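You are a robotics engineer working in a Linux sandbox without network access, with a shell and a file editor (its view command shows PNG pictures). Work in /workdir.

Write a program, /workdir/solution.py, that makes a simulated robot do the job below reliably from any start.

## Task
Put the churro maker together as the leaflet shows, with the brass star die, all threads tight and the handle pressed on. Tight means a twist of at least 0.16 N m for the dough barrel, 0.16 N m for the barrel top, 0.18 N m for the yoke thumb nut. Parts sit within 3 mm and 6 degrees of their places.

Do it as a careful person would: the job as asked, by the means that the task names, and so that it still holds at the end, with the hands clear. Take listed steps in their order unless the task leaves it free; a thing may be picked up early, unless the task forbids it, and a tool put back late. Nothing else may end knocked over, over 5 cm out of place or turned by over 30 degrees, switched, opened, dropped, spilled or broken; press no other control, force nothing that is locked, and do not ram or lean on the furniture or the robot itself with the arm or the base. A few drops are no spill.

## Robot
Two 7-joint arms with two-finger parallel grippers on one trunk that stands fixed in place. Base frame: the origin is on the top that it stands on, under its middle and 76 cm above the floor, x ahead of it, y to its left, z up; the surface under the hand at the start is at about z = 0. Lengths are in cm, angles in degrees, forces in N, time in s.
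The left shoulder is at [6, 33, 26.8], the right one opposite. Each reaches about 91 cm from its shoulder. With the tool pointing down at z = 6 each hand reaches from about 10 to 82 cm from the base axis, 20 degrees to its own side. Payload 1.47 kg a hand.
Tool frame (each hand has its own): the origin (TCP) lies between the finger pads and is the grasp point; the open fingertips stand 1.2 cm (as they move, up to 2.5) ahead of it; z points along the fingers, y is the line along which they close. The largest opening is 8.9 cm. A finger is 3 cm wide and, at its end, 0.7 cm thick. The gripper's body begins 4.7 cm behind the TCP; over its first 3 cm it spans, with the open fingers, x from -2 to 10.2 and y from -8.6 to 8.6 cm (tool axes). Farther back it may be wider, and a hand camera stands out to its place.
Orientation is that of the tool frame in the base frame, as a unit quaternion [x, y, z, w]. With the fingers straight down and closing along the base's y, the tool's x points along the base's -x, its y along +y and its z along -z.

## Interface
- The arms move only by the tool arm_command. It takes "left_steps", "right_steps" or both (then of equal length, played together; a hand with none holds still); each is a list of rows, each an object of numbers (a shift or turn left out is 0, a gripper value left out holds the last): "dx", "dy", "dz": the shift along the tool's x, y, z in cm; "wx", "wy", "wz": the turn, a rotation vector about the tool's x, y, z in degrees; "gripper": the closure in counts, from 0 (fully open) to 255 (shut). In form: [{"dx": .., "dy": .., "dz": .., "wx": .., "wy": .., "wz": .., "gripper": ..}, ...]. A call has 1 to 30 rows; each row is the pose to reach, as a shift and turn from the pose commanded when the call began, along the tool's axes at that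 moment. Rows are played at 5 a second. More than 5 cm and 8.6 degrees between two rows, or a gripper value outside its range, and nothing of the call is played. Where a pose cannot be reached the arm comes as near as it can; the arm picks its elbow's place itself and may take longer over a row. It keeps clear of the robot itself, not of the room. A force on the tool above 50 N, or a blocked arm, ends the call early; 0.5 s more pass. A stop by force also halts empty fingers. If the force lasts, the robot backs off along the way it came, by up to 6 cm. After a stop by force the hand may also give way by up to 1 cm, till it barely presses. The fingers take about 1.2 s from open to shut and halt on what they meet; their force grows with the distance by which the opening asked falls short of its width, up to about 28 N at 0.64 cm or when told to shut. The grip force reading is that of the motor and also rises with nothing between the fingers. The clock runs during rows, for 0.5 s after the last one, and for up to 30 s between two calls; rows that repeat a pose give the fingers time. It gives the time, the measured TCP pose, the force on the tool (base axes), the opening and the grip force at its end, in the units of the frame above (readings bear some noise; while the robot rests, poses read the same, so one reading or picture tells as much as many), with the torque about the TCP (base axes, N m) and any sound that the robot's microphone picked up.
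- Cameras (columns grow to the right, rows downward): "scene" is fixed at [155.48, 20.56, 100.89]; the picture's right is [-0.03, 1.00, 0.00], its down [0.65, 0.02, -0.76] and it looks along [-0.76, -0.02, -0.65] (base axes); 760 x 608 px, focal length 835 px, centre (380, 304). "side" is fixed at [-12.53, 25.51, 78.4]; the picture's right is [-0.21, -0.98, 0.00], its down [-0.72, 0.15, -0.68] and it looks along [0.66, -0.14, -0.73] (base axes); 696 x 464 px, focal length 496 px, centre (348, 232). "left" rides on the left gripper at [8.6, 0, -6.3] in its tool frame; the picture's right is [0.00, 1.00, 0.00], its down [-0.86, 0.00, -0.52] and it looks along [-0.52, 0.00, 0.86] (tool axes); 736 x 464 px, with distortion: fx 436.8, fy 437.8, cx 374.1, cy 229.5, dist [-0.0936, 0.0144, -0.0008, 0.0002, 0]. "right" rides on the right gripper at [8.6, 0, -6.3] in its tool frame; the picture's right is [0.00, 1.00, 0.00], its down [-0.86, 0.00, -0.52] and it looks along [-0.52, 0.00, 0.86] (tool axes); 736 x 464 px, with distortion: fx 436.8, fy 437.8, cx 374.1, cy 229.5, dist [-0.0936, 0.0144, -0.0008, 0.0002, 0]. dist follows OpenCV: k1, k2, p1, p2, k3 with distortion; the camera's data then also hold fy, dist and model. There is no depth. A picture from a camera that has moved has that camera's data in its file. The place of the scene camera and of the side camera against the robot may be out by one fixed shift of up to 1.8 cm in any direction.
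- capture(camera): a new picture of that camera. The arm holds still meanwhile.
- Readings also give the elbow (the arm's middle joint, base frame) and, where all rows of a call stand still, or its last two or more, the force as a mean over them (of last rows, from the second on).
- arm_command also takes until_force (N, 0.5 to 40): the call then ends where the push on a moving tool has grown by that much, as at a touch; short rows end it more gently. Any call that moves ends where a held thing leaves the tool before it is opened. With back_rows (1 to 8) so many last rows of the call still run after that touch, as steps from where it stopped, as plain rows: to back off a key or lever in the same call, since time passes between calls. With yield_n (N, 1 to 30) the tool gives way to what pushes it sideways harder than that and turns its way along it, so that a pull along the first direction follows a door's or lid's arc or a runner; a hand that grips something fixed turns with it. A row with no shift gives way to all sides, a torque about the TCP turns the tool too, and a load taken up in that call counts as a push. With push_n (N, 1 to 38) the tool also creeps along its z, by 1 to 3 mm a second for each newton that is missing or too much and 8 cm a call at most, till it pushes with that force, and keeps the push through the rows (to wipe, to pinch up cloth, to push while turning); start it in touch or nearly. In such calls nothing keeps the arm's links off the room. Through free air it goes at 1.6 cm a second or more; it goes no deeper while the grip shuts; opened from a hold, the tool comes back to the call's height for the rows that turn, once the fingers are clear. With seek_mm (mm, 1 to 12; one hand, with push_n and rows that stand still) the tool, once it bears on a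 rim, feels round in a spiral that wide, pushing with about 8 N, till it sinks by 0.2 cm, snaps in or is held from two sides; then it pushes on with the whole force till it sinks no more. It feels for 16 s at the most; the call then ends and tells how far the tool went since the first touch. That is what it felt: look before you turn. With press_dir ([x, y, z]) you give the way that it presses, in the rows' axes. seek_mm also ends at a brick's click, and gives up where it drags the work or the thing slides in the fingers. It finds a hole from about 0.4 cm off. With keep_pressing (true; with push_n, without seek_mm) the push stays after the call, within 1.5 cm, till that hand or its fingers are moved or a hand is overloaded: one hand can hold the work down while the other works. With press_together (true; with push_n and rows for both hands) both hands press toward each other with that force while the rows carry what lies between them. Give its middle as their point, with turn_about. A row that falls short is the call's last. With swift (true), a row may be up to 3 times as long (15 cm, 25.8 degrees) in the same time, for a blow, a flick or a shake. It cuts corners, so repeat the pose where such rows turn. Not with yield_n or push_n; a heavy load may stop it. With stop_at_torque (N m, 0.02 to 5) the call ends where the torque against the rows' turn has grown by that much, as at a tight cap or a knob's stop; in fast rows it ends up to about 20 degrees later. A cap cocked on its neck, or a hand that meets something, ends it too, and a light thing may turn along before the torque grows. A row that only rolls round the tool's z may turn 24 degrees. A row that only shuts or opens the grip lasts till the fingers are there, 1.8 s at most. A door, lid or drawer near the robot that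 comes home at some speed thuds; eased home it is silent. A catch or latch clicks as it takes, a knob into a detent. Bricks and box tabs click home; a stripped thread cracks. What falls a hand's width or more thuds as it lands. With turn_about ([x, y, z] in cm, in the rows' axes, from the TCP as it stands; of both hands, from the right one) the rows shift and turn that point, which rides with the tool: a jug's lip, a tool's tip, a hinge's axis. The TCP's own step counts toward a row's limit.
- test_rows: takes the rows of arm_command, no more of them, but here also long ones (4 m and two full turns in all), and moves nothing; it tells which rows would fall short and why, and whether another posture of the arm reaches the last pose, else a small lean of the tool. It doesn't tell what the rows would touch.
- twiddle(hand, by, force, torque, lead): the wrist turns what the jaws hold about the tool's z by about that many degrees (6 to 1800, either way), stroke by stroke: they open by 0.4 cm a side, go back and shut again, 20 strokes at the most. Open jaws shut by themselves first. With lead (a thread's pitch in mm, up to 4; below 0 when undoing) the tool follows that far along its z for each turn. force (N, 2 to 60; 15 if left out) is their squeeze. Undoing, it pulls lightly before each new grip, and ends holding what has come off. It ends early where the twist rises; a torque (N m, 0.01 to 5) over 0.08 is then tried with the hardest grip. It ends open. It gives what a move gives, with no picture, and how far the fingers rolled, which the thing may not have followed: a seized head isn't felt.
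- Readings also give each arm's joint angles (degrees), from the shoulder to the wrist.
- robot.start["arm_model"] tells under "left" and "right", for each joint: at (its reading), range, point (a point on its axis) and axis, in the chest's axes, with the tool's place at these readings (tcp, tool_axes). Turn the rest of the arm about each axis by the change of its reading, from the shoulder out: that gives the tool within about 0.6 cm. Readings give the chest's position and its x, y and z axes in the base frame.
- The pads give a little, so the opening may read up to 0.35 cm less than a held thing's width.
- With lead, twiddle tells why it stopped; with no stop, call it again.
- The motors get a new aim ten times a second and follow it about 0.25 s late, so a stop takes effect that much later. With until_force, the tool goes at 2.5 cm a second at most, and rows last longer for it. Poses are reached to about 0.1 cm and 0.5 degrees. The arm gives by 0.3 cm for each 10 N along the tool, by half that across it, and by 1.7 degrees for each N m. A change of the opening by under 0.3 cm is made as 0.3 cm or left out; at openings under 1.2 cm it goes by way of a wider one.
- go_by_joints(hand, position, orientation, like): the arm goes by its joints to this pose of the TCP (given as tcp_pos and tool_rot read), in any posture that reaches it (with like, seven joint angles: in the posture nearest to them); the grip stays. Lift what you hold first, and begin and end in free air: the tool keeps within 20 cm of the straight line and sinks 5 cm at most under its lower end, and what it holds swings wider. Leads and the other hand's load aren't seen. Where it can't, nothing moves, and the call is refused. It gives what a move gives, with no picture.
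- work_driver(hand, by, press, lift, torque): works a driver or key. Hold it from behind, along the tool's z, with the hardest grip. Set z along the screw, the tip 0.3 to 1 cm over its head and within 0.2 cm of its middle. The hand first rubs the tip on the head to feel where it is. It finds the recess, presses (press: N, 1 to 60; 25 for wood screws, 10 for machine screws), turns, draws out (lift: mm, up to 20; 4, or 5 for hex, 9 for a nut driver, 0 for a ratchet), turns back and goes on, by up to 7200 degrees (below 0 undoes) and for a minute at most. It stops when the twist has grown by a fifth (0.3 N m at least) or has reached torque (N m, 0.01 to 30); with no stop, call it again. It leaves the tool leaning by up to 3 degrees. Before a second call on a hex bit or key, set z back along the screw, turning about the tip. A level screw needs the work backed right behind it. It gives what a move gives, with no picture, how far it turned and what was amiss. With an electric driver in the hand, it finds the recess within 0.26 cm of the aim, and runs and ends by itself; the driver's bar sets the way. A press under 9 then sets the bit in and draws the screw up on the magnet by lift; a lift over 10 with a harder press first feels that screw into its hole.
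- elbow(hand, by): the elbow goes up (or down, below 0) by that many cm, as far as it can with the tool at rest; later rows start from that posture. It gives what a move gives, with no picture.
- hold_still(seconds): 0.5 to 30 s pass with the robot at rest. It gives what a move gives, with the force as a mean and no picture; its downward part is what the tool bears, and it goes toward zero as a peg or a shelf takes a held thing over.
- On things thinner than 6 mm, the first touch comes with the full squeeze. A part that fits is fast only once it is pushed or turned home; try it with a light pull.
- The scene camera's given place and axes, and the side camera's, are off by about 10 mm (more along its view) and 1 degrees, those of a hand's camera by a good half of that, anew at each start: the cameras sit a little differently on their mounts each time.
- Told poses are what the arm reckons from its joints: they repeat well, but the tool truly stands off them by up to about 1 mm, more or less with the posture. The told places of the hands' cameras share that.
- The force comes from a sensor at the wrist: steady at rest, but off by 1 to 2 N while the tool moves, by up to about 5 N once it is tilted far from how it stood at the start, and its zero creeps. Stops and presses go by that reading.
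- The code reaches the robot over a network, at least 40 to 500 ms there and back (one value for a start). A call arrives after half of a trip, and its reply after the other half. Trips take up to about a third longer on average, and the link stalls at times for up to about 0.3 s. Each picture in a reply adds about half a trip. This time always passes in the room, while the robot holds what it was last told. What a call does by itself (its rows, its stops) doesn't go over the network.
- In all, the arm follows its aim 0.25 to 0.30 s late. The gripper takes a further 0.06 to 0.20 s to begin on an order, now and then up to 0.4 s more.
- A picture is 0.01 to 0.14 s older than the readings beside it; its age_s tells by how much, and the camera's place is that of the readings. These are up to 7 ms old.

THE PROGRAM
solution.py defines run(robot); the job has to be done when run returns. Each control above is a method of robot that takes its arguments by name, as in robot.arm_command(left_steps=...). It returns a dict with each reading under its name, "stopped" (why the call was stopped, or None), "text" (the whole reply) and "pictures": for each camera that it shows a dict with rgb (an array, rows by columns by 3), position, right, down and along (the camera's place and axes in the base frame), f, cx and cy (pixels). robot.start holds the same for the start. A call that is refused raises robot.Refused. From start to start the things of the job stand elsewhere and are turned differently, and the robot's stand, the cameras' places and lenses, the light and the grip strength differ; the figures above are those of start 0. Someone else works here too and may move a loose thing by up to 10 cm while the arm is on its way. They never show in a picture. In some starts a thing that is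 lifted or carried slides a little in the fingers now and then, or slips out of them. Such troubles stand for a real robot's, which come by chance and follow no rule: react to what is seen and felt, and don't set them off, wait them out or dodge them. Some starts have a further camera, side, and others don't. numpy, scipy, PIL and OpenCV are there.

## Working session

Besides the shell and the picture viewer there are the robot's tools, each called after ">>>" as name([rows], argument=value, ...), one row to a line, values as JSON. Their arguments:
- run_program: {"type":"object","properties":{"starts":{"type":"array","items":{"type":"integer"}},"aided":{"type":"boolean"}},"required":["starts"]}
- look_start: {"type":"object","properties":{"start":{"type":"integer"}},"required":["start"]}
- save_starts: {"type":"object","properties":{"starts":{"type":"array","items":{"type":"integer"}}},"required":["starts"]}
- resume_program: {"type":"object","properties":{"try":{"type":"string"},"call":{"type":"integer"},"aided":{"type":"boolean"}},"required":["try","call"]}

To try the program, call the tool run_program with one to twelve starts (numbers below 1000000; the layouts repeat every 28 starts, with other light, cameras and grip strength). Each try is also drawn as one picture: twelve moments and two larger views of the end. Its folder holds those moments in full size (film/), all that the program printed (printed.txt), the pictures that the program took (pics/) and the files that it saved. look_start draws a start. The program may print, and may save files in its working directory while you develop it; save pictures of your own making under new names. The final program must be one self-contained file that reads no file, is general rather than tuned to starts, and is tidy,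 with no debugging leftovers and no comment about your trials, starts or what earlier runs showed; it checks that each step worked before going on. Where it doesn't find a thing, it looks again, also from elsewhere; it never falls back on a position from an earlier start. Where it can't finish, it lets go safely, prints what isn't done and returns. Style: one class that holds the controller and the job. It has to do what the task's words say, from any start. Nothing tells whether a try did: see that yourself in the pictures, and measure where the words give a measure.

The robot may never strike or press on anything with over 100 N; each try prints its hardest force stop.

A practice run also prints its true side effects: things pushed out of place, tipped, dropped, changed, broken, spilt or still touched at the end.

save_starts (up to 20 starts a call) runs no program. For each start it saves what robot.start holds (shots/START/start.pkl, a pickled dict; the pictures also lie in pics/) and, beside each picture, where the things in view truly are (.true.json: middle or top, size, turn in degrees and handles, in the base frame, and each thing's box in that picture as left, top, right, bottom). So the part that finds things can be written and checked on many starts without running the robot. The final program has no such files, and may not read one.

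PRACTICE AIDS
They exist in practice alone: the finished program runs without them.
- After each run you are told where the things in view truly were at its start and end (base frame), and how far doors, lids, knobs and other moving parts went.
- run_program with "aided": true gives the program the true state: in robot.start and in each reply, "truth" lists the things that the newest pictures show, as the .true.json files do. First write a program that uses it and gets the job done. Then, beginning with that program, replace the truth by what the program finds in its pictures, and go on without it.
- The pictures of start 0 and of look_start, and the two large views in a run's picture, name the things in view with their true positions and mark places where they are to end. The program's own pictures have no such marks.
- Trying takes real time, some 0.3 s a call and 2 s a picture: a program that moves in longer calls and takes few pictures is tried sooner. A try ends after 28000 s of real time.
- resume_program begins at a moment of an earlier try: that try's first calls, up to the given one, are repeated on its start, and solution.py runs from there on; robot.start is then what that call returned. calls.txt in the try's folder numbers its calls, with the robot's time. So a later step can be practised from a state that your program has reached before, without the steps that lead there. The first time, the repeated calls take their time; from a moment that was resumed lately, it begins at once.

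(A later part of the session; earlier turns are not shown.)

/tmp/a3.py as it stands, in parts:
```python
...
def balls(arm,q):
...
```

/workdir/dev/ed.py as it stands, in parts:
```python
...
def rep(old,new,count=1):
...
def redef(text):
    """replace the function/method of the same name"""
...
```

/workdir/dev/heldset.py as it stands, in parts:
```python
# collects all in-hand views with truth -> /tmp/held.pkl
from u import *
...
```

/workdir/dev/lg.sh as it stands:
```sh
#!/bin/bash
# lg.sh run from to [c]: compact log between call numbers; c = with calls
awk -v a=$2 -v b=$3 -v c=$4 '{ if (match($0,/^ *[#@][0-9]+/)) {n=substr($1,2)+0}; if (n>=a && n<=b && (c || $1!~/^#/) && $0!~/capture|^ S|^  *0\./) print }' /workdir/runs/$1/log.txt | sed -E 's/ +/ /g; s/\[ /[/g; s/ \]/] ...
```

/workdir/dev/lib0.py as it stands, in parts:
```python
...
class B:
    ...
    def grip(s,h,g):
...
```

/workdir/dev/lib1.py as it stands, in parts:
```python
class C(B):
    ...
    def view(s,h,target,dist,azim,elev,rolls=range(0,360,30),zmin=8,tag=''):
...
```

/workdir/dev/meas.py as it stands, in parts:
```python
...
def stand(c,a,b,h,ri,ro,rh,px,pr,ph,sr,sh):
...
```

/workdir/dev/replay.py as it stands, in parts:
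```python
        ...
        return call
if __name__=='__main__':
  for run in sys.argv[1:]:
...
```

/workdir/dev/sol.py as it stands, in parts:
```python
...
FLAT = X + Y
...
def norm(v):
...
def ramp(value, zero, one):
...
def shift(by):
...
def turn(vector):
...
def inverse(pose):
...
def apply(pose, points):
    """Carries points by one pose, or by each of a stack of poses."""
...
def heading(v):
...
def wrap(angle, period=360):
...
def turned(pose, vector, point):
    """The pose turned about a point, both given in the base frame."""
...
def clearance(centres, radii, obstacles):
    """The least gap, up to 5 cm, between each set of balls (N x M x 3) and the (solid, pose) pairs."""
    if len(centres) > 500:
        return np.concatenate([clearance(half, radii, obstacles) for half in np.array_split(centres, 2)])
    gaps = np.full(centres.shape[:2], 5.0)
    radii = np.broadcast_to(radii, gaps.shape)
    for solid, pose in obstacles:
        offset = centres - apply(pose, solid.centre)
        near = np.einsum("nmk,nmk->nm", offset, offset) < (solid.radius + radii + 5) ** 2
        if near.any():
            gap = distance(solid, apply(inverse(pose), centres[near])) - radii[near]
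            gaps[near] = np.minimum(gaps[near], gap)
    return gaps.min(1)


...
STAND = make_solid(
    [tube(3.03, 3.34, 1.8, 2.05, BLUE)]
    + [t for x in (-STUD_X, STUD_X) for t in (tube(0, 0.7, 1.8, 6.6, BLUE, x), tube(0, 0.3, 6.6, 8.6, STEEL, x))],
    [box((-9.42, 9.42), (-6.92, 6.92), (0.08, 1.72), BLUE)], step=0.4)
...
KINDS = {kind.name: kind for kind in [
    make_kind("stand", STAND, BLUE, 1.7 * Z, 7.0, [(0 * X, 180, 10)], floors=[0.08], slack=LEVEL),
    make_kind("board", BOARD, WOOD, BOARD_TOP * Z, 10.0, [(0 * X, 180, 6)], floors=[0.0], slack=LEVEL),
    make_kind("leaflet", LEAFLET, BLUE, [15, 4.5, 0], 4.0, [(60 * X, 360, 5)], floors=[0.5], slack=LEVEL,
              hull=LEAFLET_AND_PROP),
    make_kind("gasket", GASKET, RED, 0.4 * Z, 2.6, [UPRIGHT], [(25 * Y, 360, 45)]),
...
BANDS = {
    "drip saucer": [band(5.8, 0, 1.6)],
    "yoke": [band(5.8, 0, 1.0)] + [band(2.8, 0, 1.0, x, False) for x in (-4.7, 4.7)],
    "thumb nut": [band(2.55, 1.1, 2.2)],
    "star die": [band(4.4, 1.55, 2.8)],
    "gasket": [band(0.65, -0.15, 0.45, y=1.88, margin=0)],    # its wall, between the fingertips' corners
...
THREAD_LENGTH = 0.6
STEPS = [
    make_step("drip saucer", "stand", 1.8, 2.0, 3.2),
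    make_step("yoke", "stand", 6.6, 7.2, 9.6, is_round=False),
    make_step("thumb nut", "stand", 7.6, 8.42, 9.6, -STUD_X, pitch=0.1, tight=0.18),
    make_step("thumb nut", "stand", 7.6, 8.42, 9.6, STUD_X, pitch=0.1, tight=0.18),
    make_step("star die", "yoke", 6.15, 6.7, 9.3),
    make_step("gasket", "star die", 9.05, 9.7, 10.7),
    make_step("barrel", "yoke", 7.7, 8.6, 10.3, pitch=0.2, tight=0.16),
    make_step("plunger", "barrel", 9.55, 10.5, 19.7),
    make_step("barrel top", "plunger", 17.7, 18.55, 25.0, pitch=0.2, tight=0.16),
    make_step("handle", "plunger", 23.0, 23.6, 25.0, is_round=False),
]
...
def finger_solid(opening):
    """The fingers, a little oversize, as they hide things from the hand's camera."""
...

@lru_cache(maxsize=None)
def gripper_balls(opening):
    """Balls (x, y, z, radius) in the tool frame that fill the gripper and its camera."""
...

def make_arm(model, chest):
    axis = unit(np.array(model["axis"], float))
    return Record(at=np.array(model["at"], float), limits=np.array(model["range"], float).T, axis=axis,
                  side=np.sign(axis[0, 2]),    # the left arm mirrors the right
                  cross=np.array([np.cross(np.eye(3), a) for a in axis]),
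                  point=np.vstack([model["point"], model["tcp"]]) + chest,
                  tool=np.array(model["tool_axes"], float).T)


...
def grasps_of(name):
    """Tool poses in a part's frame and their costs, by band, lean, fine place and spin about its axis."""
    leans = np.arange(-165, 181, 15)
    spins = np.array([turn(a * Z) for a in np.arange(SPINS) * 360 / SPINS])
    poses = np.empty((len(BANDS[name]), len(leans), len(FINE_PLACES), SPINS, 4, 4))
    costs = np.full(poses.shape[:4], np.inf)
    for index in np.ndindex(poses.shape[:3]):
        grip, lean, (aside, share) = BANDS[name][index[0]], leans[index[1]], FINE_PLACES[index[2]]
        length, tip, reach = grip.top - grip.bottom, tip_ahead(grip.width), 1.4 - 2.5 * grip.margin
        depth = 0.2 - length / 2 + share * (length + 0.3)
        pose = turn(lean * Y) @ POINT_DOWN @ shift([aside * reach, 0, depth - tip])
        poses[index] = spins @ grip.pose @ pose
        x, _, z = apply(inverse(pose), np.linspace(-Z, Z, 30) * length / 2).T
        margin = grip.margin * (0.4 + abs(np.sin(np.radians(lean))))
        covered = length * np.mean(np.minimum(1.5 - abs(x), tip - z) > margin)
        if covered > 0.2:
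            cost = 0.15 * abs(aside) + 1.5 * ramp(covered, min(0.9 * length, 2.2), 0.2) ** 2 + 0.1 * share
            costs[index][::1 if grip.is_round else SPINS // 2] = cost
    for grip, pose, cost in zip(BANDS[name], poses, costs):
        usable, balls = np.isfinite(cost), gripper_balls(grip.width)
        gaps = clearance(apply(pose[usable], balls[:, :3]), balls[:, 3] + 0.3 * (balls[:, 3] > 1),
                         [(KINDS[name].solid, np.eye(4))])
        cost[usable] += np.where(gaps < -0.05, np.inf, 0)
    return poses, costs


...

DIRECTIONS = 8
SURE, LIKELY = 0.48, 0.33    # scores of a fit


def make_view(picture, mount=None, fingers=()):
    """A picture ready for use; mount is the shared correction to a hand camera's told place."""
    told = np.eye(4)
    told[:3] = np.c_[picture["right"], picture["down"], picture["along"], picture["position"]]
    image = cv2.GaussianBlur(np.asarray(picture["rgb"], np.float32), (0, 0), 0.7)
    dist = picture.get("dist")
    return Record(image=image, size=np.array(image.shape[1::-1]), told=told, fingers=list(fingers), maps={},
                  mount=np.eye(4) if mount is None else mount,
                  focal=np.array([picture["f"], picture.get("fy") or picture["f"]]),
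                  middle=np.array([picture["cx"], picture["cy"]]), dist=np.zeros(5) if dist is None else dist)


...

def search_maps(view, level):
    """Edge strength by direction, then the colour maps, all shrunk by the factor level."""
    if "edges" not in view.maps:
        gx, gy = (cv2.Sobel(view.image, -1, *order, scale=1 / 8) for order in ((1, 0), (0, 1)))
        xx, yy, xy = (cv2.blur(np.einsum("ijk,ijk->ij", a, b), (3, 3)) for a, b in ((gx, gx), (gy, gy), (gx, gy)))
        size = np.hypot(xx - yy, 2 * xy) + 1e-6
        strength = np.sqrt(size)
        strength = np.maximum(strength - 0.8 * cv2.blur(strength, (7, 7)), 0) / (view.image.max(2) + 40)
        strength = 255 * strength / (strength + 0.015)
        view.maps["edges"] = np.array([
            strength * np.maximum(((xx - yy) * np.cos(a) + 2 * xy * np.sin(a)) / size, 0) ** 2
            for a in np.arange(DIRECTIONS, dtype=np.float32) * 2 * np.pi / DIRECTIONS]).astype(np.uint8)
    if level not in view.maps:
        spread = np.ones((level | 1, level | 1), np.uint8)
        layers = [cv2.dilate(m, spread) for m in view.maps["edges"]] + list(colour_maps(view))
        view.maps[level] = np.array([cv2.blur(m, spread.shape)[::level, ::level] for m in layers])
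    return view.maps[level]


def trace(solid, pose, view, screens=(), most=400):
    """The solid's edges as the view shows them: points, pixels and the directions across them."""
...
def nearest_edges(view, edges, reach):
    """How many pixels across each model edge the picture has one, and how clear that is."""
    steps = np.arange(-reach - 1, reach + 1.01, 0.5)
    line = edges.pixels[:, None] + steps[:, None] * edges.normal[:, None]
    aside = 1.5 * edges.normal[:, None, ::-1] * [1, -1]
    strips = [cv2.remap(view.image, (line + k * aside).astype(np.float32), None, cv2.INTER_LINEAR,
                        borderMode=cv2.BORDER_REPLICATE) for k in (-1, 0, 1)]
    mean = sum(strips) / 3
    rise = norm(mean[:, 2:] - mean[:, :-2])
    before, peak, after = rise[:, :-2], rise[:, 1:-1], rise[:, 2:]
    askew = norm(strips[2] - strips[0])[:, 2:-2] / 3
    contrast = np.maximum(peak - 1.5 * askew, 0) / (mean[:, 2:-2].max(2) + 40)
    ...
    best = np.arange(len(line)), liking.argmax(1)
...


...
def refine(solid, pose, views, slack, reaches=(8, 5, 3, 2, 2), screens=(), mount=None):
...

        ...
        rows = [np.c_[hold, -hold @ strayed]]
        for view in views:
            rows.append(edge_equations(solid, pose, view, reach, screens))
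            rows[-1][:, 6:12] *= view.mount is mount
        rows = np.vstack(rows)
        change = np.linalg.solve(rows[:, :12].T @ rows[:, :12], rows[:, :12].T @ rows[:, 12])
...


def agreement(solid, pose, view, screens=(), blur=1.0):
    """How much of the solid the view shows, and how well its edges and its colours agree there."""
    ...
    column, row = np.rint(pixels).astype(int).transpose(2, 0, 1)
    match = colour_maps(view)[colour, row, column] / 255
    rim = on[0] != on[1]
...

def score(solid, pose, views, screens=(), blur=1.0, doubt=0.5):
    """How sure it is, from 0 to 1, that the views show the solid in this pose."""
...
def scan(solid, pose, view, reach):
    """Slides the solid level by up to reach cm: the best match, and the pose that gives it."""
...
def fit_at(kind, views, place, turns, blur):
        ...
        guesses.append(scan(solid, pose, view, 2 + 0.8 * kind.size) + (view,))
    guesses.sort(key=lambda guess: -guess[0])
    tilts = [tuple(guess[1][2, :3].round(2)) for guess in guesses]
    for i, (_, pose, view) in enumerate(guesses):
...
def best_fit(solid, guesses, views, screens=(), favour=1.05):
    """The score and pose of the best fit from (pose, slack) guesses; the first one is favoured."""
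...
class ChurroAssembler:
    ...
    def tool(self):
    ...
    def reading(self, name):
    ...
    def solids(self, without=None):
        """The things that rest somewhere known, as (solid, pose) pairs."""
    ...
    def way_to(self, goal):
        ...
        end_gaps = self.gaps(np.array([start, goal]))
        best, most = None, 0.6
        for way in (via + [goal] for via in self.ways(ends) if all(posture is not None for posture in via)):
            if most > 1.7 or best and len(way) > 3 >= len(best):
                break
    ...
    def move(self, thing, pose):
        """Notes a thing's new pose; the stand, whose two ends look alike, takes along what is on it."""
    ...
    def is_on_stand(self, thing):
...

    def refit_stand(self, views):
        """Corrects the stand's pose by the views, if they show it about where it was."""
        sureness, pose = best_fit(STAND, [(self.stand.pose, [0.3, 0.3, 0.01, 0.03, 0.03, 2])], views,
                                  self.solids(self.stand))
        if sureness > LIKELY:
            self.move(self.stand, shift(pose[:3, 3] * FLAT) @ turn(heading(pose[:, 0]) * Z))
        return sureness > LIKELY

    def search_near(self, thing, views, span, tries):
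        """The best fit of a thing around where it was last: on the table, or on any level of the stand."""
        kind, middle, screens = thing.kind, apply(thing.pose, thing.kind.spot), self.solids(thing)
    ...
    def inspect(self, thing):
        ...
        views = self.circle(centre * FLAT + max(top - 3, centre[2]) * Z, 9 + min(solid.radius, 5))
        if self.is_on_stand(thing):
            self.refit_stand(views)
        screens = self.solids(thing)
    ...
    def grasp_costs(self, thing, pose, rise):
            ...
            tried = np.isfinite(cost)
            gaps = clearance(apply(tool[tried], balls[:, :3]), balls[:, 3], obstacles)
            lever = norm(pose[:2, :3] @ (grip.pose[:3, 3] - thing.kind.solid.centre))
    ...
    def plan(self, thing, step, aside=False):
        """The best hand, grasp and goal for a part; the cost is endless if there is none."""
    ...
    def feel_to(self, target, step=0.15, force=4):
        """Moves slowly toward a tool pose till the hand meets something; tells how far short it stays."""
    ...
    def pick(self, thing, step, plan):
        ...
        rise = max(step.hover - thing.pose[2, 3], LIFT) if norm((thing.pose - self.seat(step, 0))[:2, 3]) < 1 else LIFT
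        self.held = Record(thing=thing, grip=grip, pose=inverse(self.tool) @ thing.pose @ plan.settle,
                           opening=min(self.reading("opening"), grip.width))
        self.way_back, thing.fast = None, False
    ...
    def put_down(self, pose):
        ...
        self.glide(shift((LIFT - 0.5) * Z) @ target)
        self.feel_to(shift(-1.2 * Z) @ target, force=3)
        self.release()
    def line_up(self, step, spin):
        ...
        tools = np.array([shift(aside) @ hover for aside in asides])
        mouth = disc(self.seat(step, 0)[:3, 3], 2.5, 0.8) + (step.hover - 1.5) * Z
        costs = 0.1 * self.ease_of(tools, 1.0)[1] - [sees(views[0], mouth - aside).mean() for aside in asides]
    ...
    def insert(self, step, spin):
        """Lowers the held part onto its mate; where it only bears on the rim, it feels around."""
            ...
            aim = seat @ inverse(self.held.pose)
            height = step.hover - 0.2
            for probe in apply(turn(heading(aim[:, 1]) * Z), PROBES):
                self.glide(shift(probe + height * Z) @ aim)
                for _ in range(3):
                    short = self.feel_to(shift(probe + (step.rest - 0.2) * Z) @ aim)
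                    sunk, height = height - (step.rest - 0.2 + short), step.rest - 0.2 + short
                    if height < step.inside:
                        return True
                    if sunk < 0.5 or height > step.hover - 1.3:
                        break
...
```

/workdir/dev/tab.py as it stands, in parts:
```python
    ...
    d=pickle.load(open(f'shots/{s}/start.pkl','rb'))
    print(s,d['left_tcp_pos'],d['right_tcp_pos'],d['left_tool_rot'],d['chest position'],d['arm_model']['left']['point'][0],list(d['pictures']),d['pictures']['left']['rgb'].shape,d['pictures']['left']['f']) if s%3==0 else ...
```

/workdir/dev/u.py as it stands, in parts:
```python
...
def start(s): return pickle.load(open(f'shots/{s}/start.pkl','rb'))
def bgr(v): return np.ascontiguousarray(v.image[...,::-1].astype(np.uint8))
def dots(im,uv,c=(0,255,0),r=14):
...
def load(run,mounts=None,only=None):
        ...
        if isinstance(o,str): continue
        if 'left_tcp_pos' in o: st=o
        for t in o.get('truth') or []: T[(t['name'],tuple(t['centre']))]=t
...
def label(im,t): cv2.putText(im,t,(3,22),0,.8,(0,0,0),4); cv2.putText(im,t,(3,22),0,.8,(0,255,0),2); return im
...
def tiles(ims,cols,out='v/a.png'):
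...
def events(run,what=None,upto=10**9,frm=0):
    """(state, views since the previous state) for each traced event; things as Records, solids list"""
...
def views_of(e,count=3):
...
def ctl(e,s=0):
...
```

```bash
cd /workdir; cat > dev/heldtest.py <<'E'
from u import *
from multiprocessing import Pool
R=pickle.load(open('/tmp/held.pkl','rb')); S={}
for r in R: S.setdefault((r['run'],r['name'],r['first'].tobytes()),[]).append(r)
def one(seq):
    out=[]; c=ChurroAssembler.__new__(ChurroAssembler); c.hand='left'; name=seq[0]['name']; so=KINDS[name].solid
    c.held=Record(thing=Record(kind=KINDS[name]),pose=seq[0]['first'],taken=seq[0]['first'],grip=BANDS[name][0])
    for r in seq:
        c.state={'left_tcp_pos':r['T'][:3,3],'left_tool_rot':Rotation.from_matrix(r['T'][:3,:3]).as_quat()}
        v=make_view(dict(r['pic'],rgb=cv2.imdecode(r['pic']['rgb'],1)),r['mount'],[(finger_solid(r['w']),r['T'])]); ok=c.refit_held(v)
        if r['true'] is not None: out.append((r['run'][-3:],r['n'],name,ok,r['true']-apply(c.held.pose,so.centre),c.held.pose))
    return out
if __name__=='__main__':
    t0=time.time(); O=sum(Pool(2).map(one,list(S.values()),4),[]); pickle.dump(O,open('/tmp/heldout.pkl','wb'))
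    print('; '.join(f"{o[0]} {o[1]} {o[2][-6:]}{'' if o[3] else ' UNSEEN'} {o[4].round(1)}" for o in O if norm(o[4])>.45 or not o[3]).replace('0.','.').replace('  ',' '))
    print(len(O),'median',np.median([abs(o[4]) for o in O],0).round(3).tolist(),'mean',np.mean([abs(o[4]) for o in O],0).round(3).tolist(),round(time.time()-t0),'s')
E
python3 dev/heldtest.py; cat > /tmp/e.py <<'E'
import sys; sys.path.insert(0,'/workdir/dev')
from ed import *
redef('''
    def refit_held(self, view):
        """Measures how the part sits in the fingers, where it may have slid; tells whether it is seen."""
        held, solid = self.held, self.held.thing.kind.solid
        local = copy(view)
        local.told, local.fingers = inverse(self.tool) @ view.told, [(view.fingers[0][0], np.eye(4))]
        down, slides = -self.tool[2, :3], np.arange(0.7, held.grip.top - held.grip.bottom, 0.35)
        slid = [shift(slide * down) @ turned(held.taken, swing * Y, 1.5 * Z)
                for slide, swing in [*product((0, 0.35), (0, 8, -8, 17, -17)), *product(slides, [0])]]
        guesses = [(held.pose, [0.1, 0.05, 0.02, 0.2, 0.5, 2])] + [(pose, [0.5, 0.05, 0.5, 0.5, 10, 5]) for pose in slid]
        _, pose = best_fit(solid, guesses, [local], favour=1.12)
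        seen = agreement(solid, pose, local, blur=1.5)[1] > LIKELY    # by its edges alone: it may glare
        if seen:
            held.pose = pose
        return seen
''')
E
python3 /tmp/e.py; python3 dev/heldtest.py
```

```text
t59 325 gasket [ .2 -.1 -.5]; t59 331 gasket UNSEEN [ .2 -.1 -.5]; t59 334 gasket [ .2 -. -.5]; t63 306 ar die [.6 .1 1.1]; t65 442 lunger [ .1 -. -.9]; t72 518 lunger [ .1 -.  1.5]; 100 184 yoke [-.7 . -.4]; 105 71 saucer [-.2 -.  .6]; 105 173 yoke [-.1 -.1 -1.8]; 105 178 yoke [-.3 . -2.5]; 105 233 yoke [-.3 -.1 -2.7]; 105 237 yoke [-.3 -.1 -2.7]; 105 296 yoke [-.2 -. -2.7]; 111 373 barrel UNSEEN [-1.1 .1 1. ]; 111 462 lunger [ .5 -. -.8]; 115 405 barrel [-.2 -.1 .5]; 117 428 barrel [.1 . 1.8]; 117 432 barrel [.2 .2 1.6]; 117 486 barrel [. . 1.7]; 117 492 barrel [.1 . 1.1]; 130 317 gasket [-.2 .1 .4]; 132 602 lunger [ .3 -. -.5]
663 median [0.053, 0.034, 0.07] mean [0.068, 0.042, 0.116] 38 s
t63 306 ar die [.6 .1 1.1]; t65 442 lunger [ .1 -. -1.1]; t72 518 lunger [2. . .6]; t73 481 barrel [ .6 .1 -1.3]; 100 184 yoke [-.5 . -.7]; 105 173 yoke [-.1 -.1 -1.8]; 105 178 yoke UNSEEN [-.1 . -1.8]; 105 233 yoke [-.5 -.1 -1.5]; 105 237 yoke UNSEEN [-.4 -.1 -1.5]; 105 296 yoke [-.4 -. -1.5]; 109 556 lunger [ .4 -. -1.8]; 111 373 barrel UNSEEN [-1.1 .1 1. ]; 111 462 lunger [ .5 -. -.9]; 117 432 barrel [.3 .3 .2]; 117 492 barrel [.1 . 1.6]; 117 548 barrel [-.6 -.1 .9]; 130 317 gasket [-.2 .1 .4]; 132 204 mb nut [-.3 .2 .4]; 132 602 lunger [ .7 -. -2.1]
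663 median [0.052, 0.034, 0.07] mean [0.073, 0.042, 0.109] 39 s
```

```bash
cd /workdir; cat > dev/heldpic.py <<'E'
from u import *
R={(r['run'][-3:],r['n']):r for r in pickle.load(open('/tmp/held.pkl','rb'))}; O={o[:2]:o for o in pickle.load(open('/tmp/heldout.pkl','rb'))}; ims=[]
for a in sys.argv[1:]:
    k=a.split(':'); k=k[0],int(k[1]); r=R[k]; so=KINDS[r['name']].solid
    v=make_view(dict(r['pic'],rgb=cv2.imdecode(r['pic']['rgb'],1)),r['mount'],[(finger_solid(r['w']),r['T'])]); im=bgr(v)
    tp=r['T']@shift(r['true']-apply(r['first'],so.centre))@r['first']; fp=r['T']@O[k][5]
    dots(im,trace(so,tp,v).pixels); dots(im,trace(so,fp,v).pixels,(255,0,255))
    ims.append(cv2.resize(label(im,a+' '+' '.join(f'{score(so,p,[v],(),1.5,.05):.2f}/{agreement(so,p,v,(),1.5)[1]:.2f}' for p in (tp,fp))),(552,348),interpolation=cv2.INTER_AREA))
tiles(ims,3)
E
python3 dev/heldpic.py 105:173 100:184 t73:481 109:556 132:602 132:204 t72:518 111:373 t63:306
```

```text
(no output)
```

View /workdir/v/a.png

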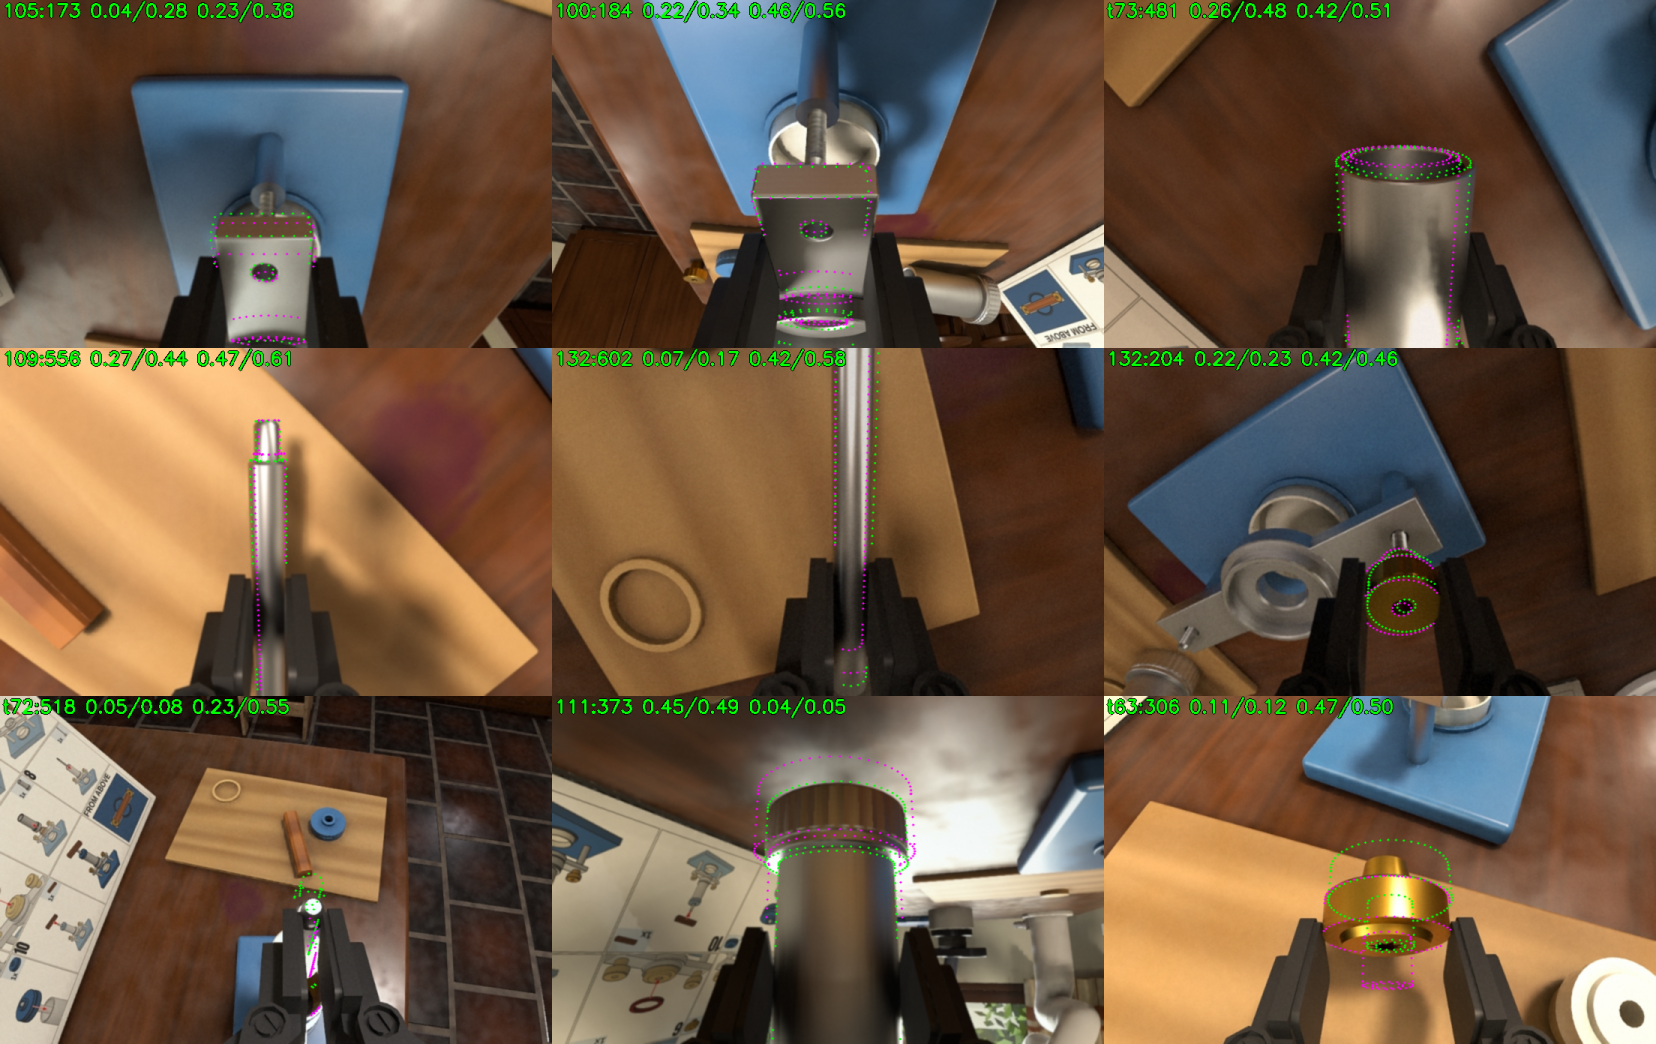

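```bash
cd /workdir; cat > /tmp/e.py <<'E'
import sys; sys.path.insert(0,'/workdir/dev')
from ed import *
redef('''
    def refit_held(self, view):
        """Measures how the part sits in the fingers, where it may have slid; tells whether it is seen."""
        held, solid = self.held, self.held.thing.kind.solid
        local = copy(view)
        local.told, local.fingers = inverse(self.tool) @ view.told, [(view.fingers[0][0], np.eye(4))]
        down = -self.tool[2, :3]
        slides = np.arange(0.7, (held.grip.bottom - held.grip.top) * down @ held.taken[:3, 2], 0.35)
        guesses = [(held.pose, [0.1, 0.05, 0.02, 0.2, 0.5, 2])]
        guesses += [(shift(slide * down) @ turned(held.taken, swing * Y, 1.5 * Z), [0.5, 0.05, 0.5, 0.5, 10, 5])
                    for slide, swing in [*product((0, 0.35), (0, 8, -8, 17, -17)), *product(slides, [0])]]
        _, pose = best_fit(solid, guesses, [local], favour=1.12)
        seen = agreement(solid, pose, local, blur=1.5)[1] > LIKELY    # by its edges alone: it may glare
        if seen:
            held.pose = pose
        return seen
''')
rep('''        self.held = Record(thing=thing, grip=grip, pose=inverse(self.tool) @ thing.pose @ plan.settle,
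                           opening=min(self.reading("opening"), grip.width))''',
'''        taken = inverse(self.tool) @ thing.pose @ plan.settle
        self.held = Record(thing=thing, grip=grip, taken=taken, pose=taken,
                           opening=min(self.reading("opening"), grip.width))''')
rep('self.feel_to(shift(-1.2 * Z) @ target, force=3)','self.feel_to(shift(-2 * Z) @ target, force=3)')
# steps
redef('''
def make_step(name, mate, seat, inside, rim, hover, x=0.0, pitch=0.0, tight=0.0, is_round=True):
    """A step of the leaflet.

    The heights are those of the part's bottom: seat when it is home, rest before it is screwed, inside when
    it has surely gone onto its mate, rim when it has just entered, hover when it is clear even if it slides.
    """
    return Record(name=name, mate=mate, seat=seat, inside=inside, rim=rim, hover=hover, x=x, pitch=pitch,
                  tight=tight, is_round=is_round, rest=seat + (THREAD_LENGTH if pitch else 0))
''')
for a,b in [('1.8, 2.0, 3.2)','1.8, 2.0, 2.0, 3.8)'),('6.6, 7.2, 9.6,','6.6, 7.2, 8.3, 9.9,'),('7.6, 8.42, 9.6, -','7.6, 8.42, 8.42, 9.7, -'),('7.6, 8.42, 9.6, S','7.6, 8.42, 8.42, 9.7, S'),
            ('6.15, 6.7, 9.3)','6.15, 6.7, 8.0, 9.3)'),('9.05, 9.7, 10.7)','9.05, 9.7, 9.7, 10.7)'),('7.7, 8.6, 10.3,','7.7, 8.6, 9.0, 12.0,'),('9.55, 10.5, 19.7)','9.55, 10.5, 18.4, 21.0)'),
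            ('17.7, 18.55, 25.0,','17.7, 18.55, 23.7, 25.5,'),('23.0, 23.6, 25.0,','23.0, 23.6, 23.7, 25.5,')]: rep(a,b)
rep('''                    short = self.feel_to(shift(probe + (step.rest - 0.2) * Z) @ aim)
                    sunk, height = height - (step.rest - 0.2 + short), step.rest - 0.2 + short
''','''                    short = self.feel_to(shift(probe + lowest * Z) @ aim)
                    sunk, height = height - lowest - short, lowest + short
''')
rep('''            height = step.hover - 0.2
''','''            height, lowest = step.hover - 0.2, step.rest - 0.8
''')
rep('height > step.hover - 1.3','height > step.rim')
rep('(step.hover - 1.5) * Z','(step.rim - 0.2) * Z')
rep('''        best, most = None, 0.6
''','''        best, most, enough = None, 0.6, 2.7 if self.held else 1.7
''')
rep('if most > 1.7 or','if most > enough or')
# stand
redef('''
    def refit_stand(self, views):
        """Corrects the stand's pose by the views, if they show it about where it was."""
        poses = [self.stand.pose] + [scan(STAND, self.stand.pose, view, 3)[1] for view in views[-2:]]
        sureness, pose = best_fit(STAND, [(pose, [0.3, 0.3, 0.01, 0.03, 0.03, 2]) for pose in poses], views,
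                                  self.solids(self.stand))
        if sureness > LIKELY:
            self.move(self.stand, shift(pose[:3, 3] * FLAT) @ turn(heading(pose[:, 0]) * Z))
        return sureness > LIKELY
''')
rep('''        if self.is_on_stand(thing):
            self.refit_stand(views)''','''        if norm((thing.pose - self.stand.pose)[:2, 3]) < 10:
            self.refit_stand(views)''')
# memory
rep('''    return Record(image=image, size=np.array(image.shape[1::-1]), told=told, fingers=list(fingers), maps={},
                  mount=np.eye(4) if mount is None else mount,''','''    return Record(image=(image * FINE).astype(np.uint16), colours=colour_maps(image), maps={},
                  size=np.array(image.shape[1::-1]), told=told, fingers=list(fingers),
                  mount=np.eye(4) if mount is None else mount,''')
rep('''DIRECTIONS = 8
''','''DIRECTIONS = 8
FINE = np.float32(256)    # a view's image is kept in this many steps to the grey level
''')
redef('''
def colour_maps(image):
    """For each of the models' colours, how well each pixel matches it (0 to 255)."""
    hue, sat, value = cv2.split(cv2.cvtColor(cv2.blur(image, (3, 3)) / 255, cv2.COLOR_RGB2HSV))
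    hue = wrap(hue)
    return np.array([(255 * match).astype(np.uint8) for match in (
        ramp(abs(hue + 150), 45, 25) * ramp(sat, 0.05, 0.2) * ramp(value, 0.05, 0.15),
        ramp(abs(hue), 15, 9) * ramp(sat, 0.4, 0.6) * ramp(value, 0.2, 0.35),
        ramp(hue + 45 * sat, 62, 70) * ramp(hue, 100, 70) * ramp(sat, 0.2, 0.35),
        ramp(sat, 0.42, 0.28) * ramp(value, 0.35, 0.6),
        ramp(sat, 0.52, 0.25) * ramp(value, 0.1, 0.3),
        ramp(abs(hue - 23), 8, 4) * ramp(sat + 0.45 * value, 0.8, 0.93),
        ramp(abs(hue - 35), 11, 7) * ramp(sat, 0.25, 0.4) * ramp(value, 0.3, 0.5),
        ramp(value, 0.5, 0.2))])
''')
redef('''
def search_maps(view, level):
    """Edge strength by direction, then the colour maps, all shrunk by the factor level."""
    if "edges" not in view.maps:
        gx, gy = (cv2.Sobel(view.image, cv2.CV_32F, *order, scale=1 / 8 / float(FINE)) for order in ((1, 0), (0, 1)))
        xx, yy, xy = (cv2.blur(np.einsum("ijk,ijk->ij", a, b), (3, 3)) for a, b in ((gx, gx), (gy, gy), (gx, gy)))
        size = np.hypot(xx - yy, 2 * xy) + 1e-6
        strength = np.sqrt(size)
        strength = np.maximum(strength - 0.8 * cv2.blur(strength, (7, 7)), 0) / (view.image.max(2) / FINE + 40)
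        strength = 255 * strength / (strength + 0.015)
        view.maps["edges"] = [
            (strength * np.maximum(((xx - yy) * np.cos(a) + 2 * xy * np.sin(a)) / size, 0) ** 2).astype(np.uint8)
            for a in np.arange(DIRECTIONS, dtype=np.float32) * 2 * np.pi / DIRECTIONS]
    if level not in view.maps:
        spread = np.ones((level | 1, level | 1), np.uint8)
        layers = [cv2.dilate(m, spread) for m in view.maps["edges"]] + list(view.colours)
        view.maps[level] = np.array([cv2.blur(m, spread.shape)[::level, ::level] for m in layers])
    return view.maps[level]
''')
rep('colour_maps(view)[','view.colours[',2)
rep('''                        borderMode=cv2.BORDER_REPLICATE) for k in (-1, 0, 1)]''','''                        borderMode=cv2.BORDER_REPLICATE) / FINE for k in (-1, 0, 1)]''')
rep('''    guesses.sort(key=lambda guess: -guess[0])
''','''    for view in views:
        view.maps.clear()    # they take much memory
    guesses.sort(key=lambda guess: -guess[0])
''')
rep('''@lru_cache(maxsize=None)
def grasps_of''','''@lru_cache(maxsize=2)
def grasps_of''')
E
python3 /tmp/e.py; sed -i 's/def bgr(v): return np.ascontiguousarray(v.image\[...,::-1\].astype(np.uint8))/def bgr(v): return np.ascontiguousarray((v.image[...,::-1]>>8).astype(np.uint8))/' dev/u.py; python3 dev/replay.py 020_start114;  python3 dev/heldtest.py
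cat > /tmp/a.py <<'E'
import sys; sys.path.insert(0,'/workdir/dev')
from u import *
for e in events('020_start117',('inspect',),frm=560,upto=590):
    c=ctl(e,117); V=views_of(e); a=c.stand.pose[:2,3].copy(); print(e.n,a,c.refit_stand(V),c.stand.pose[:2,3],heading(c.stand.pose[:,0]))
E
python3 /tmp/a.py
```

```text
020_start114 rss 115 238 cpu 18 [1, 22, 3, 8, 1, 2, 1, 0, 1, 1, 1, 2, 1, 1, 1]
292
t60 591 barrel [-.3 -. -.9]; t63 306 ar die [.6 .1 1.1]; t65 442 lunger [ .4 -. -.7]; t72 518 lunger [ .1 -.  1.5]; 100 184 yoke [-.5 . -.7]; 105 173 yoke [-.1 -.1 -1.8]; 105 178 yoke UNSEEN [-.1 . -1.8]; 105 233 yoke [-.4 -.1 -1.5]; 105 237 yoke [-.1 -.1 -1.1]; 105 296 yoke [-.4 -. -1.5]; 111 373 barrel UNSEEN [-1.1 .1 1. ]; 111 462 lunger [ .7 -. -.6]; 117 432 barrel [.3 .3 .2]; 117 492 barrel [.1 . 1.6]; 117 548 barrel [-.6 -.1 .9]; 130 317 gasket [-.2 .1 .4]; 132 204 mb nut [-.3 .2 .4]; 132 602 lunger [ .3 -. -.5]
663 median [0.052, 0.034, 0.07] mean [0.069, 0.042, 0.104] 42 s
560 [50.82 32.65] True [51.16 33.22] 51.227384074327865
567 [50.98 32.75] True [51.31 33.18] 51.57402056137789
575 [50.98 32.75] True [51.32 33.19] 51.56509067197794
583 [50.98 32.75] True [51.34 33.18] 51.58671553610997
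590 [50.98 32.75] True [51.34 33.2 ] 51.55424572549816
```

```bash
cd /workdir; cat > /tmp/e.py <<'E'
import sys; sys.path.insert(0,'/workdir/dev')
from ed import *
rep('''    if len(centres) > 500:
        return np.concatenate([clearance(half, radii, obstacles) for half in np.array_split(centres, 2)])
''','')
rep('''def make_arm(model, chest):''','''def tool_gaps(tools, balls, obstacles):
    """The room around balls that ride on the tool, for each of very many tool poses."""
    return np.concatenate([clearance(apply(some, balls[:, :3]), balls[:, 3], obstacles)
                           for some in np.array_split(tools, len(tools) // 500 + 1)])


def make_arm(model, chest):''')
rep('''        gaps = clearance(apply(pose[usable], balls[:, :3]), balls[:, 3] + 0.3 * (balls[:, 3] > 1),
                         [(KINDS[name].solid, np.eye(4))])
''','''        gaps = tool_gaps(pose[usable], balls + (balls[:, 3:] > 1) * [0, 0, 0, 0.3], [(KINDS[name].solid, np.eye(4))])
''')
rep('gaps = clearance(apply(tool[tried], balls[:, :3]), balls[:, 3], obstacles)','gaps = tool_gaps(tool[tried], balls, obstacles)')
E
python3 /tmp/e.py; python3 dev/replay.py 020_start114; dev/lg.sh 019_start103 40 200 | head -40; grep "^ S" runs/019_start103/log.txt | cut -c1-110; ls shots/19 shots/19/pics; ls shots | tr '\n' ' '
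```

```text
020_start114 rss 115 239 cpu 17 [1, 22, 3, 8, 1, 2, 1, 0, 1, 1, 1, 2, 1, 1, 1]
239
@46 calibrate_closely: [-.5 -.25 .82] [-.23 .32 -.56] stand rel[-. -. .] err[-.08 -.08 -.05]
@56 calibrate_closely: [-.45 -.35 .79] [-.36 .06 -.04] stand tilt.1 rel[-. . .] err[-.05 -.08 -.04]
@56 survey: fix3 
@56 plan: left cost1.07 lean15/1 g[.26 -.46 2.76] seat
@63 inspect: =.83 drip saucer tilt16.0 err[-.08 .02 .09] ttilt17 [.66 .83 .57 .74]
@63 plan: left cost1.14 lean15/2 g[.26 -.46 2.76] seat
@71 held: [.19 -. 2.83] ax[-14.78 -.18] drip saucer tilt.3 rel[-.01 .02 3.2] err[-.07 -.07 .11] [.66]
@83 inspect: =.69 stand rel[. . .] err[-.02 -.01 -.03] [.69 .12 .69 .69 .35]
@83 line_up: seat[46.28 -1.11] off[. .] [.66 .32 .69 .12 .69 .69 .35]
@86 held: [.16 .01 2.83] ax[-14.87 -.36] drip saucer tilt.3 rel[.03 . 3.25] err[.01 -.1 .17] [.6]
@88 insert: True z1.98 [.66 .32 .69 .12 .69 .69 .35 .6]
@101 inspect: =.80 drip saucer rel[. .04 1.91] err[-.05 -.08 .11] [.62 .21 .27 .07 .81 .8 .75]
@101 plan: left cost.33 lean0/0 g[-. . 2.33] seat
@108 inspect: =.72 yoke err[-.08 . .02] [.52 .74 .72 .78 .71 .61]
@108 plan: left cost.25 lean0/0 g[-. . 2.33] seat
@116 held: [-.01 .02 2.35] ax[9.21 .38] yoke tilt10.0 rel[.1 .05 9.64] err[-.08 -.03 .03] ttilt11 [.58]
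@127 inspect: =.03 stand rel[. . .] err[-3.53 .39 -.05] LOST [.02 -1. .03 .03]
@134 seek: 16 stand rel[. . .] err[-3.53 .39 -.05] LOST [.06]
@148 seek: 35 stand rel[. . .] err[-3.53 .39 -.05] LOST [.]
@176 seek: 60 stand rel[. . .] err[-3.53 .39 -.05] LOST [.09]
Giving up: the stand isn't found. Not fitted: yoke, thumb nut, thumb nut, star die, gasket, barrel, plunger, barrel top, handle.
@178 held: [-.06 .01 2.35] ax[9.31 .44] yoke tilt.2 err[-.16 -.07 -.03] ttilt2 [.52]
@182 put_down: [.52]
END sim 368 real 659 cpu 48 calls 185
 S stand at[46.25 -1.08  4.36] tilt0.1 rel[-0.  0.  0.] err[-0.05 -0.08 -0.04] ttilt0 
 S leaflet at[56.81 19.74 13.44] tilt60.0 err[-1.49 -0.66  4.44] ttilt106 
 S board at[ 25.92 -14.11   0.42] tilt0.1 err[-0.08 -0.01 -0.78] ttilt0 
 S gasket at[ 22.44 -17.78   1.94] tilt0.9 err[-0.06  0.02  0.04] ttilt0 
 S barrel top at[79.86 20.3   1.91] tilt15.0 err[-0.04 -0.1   0.11] ttilt15 
 S drip saucer at[22.32  4.29  1.72] tilt15.6 err[-0.08  0.09  0.12] ttilt17 
 S star die at[ 28.3  -22.32   2.62] tilt2.9 err[-0.1  -0.02  0.12] ttilt2 
 S plain die at[ 36.32 -20.23   2.71] tilt0.9 err[-0.08 -0.03  0.11] ttilt0 
 S handle at[ 23.59 -54.09   1.24] tilt4.6 err[-47.71 -67.19  -0.76] ttilt0 
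 S thumb nut at[83.19  9.4   2.15] tilt1.6 err[-0.11 -0.1   0.15] ttilt0 
 S thumb nut at[69.59 -0.36  2.16] tilt3.9 err[-0.11 -0.06  0.16] ttilt0 
 S plunger at[71.78 14.28  3.27] tilt90.8 err[-7.62 -8.92  0.97] ttilt94 
 S yoke at[21.62 -7.94  1.79] tilt0.3 err[-0.08  0.06 -0.01] ttilt0 
 S barrel at[87.16 17.66  3.17] tilt95.7 err[22.86 -1.24 -0.43] ttilt94 
 S [0.27 0.12 0.35 0.51 0.32 0.5  0.13 0.29 0.37 0.56 0.31 0.47 0.34 0.55 0.31] [0.27 0.12 0.35 0.51 0.32 0.5 
shots/19:
pics
start.pkl

shots/19/pics:
000_left.json
000_left.png
000_left.true.json
000_right.json
000_right.png
000_right.true.json
000_scene.json
000_scene.png
000_scene.true.json
000_side.json
000_side.png
000_side.true.json
0 1 10 11 12 13 14 15 16 17 18 19 2 20 21 22 23 24 25 26 27 3 4 5 6 7 8 9 
```

>>> look_start(start=47)

```text
clock: 0.0
left_tcp_pos: [42.34, 18.56, 29.61]
left_tool_rot: [-0.002, 1.0, 0.0, -0.001]
left_contact_force: [0.0, 0.0, 0.0]
left_torque: [0.0, 0.0, 0.0]
left_opening: 8.88
left_finger_force: 0.1
left_joint angles: [72.5, -24.2, -42.6, 122.4, -16.5, 76.6, -143.3]
left_elbow: [6.79, 42.2, 55.09]
right_tcp_pos: [43.94, -14.52, 28.16]
right_tool_rot: [-0.001, 1.0, 0.0, 0.0]
right_contact_force: [0.0, 0.0, 0.0]
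right_torque: [0.0, 0.0, 0.0]
right_opening: 8.88
right_finger_force: 0.1
right_joint angles: [66.2, -13.7, -36.5, 119.5, -8.5, 71.8, -146.8]
right_elbow: [7.7, -36.9, 56.3]
chest position: [0.0, -0.01, 26.8]
chest axes: [[1.0, 0.0004, 0.0], [-0.0004, 1.0, 0.0], [0.0, 0.0, 1.0]]
pictures: runs/021_start47/pics/000_scene.png, runs/021_start47/pics/000_right.png, runs/021_start47/pics/000_left.png, runs/021_start47/pics/000_side.png
```

```bash
cd /workdir; python3 - <<'E'
import cv2,numpy as np
a=cv2.imread('shots/19/pics/000_scene.png'); b=cv2.imread('shots/19/pics/000_side.png'); c=cv2.imread('runs/021_start47/pics/000_scene.png'); d=cv2.imread('runs/021_start47/pics/000_left.png')
f=lambda im,x0,y0,x1,y1:cv2.resize(im[y0:y1,x0:x1],(720,480),interpolation=cv2.INTER_CUBIC)
cv2.imwrite('v/a.png',np.vstack([np.hstack([f(a,190,200,520,420),f(b,170,90,470,290)]),np.hstack([f(c,190,200,520,420),f(d,0,0,736,464)])]))
E
python3 -c "
import json
for t in json.load(open('shots/19/pics/000_scene.true.json')): print({k:v for k,v in t.items() if k in('name','centre','size','yaw','tilt')})" | cut -c1-150
```

```text
Traceback (most recent call last):
  File "<string>", line 3, in <module>
    for t in json.load(open('shots/19/pics/000_scene.true.json')): print({k:v for k,v in t.items() if k in('name','centre','size','yaw','tilt')})
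                                                                                         ^^^^^^^
AttributeError: 'str' object has no attribute 'items'
```

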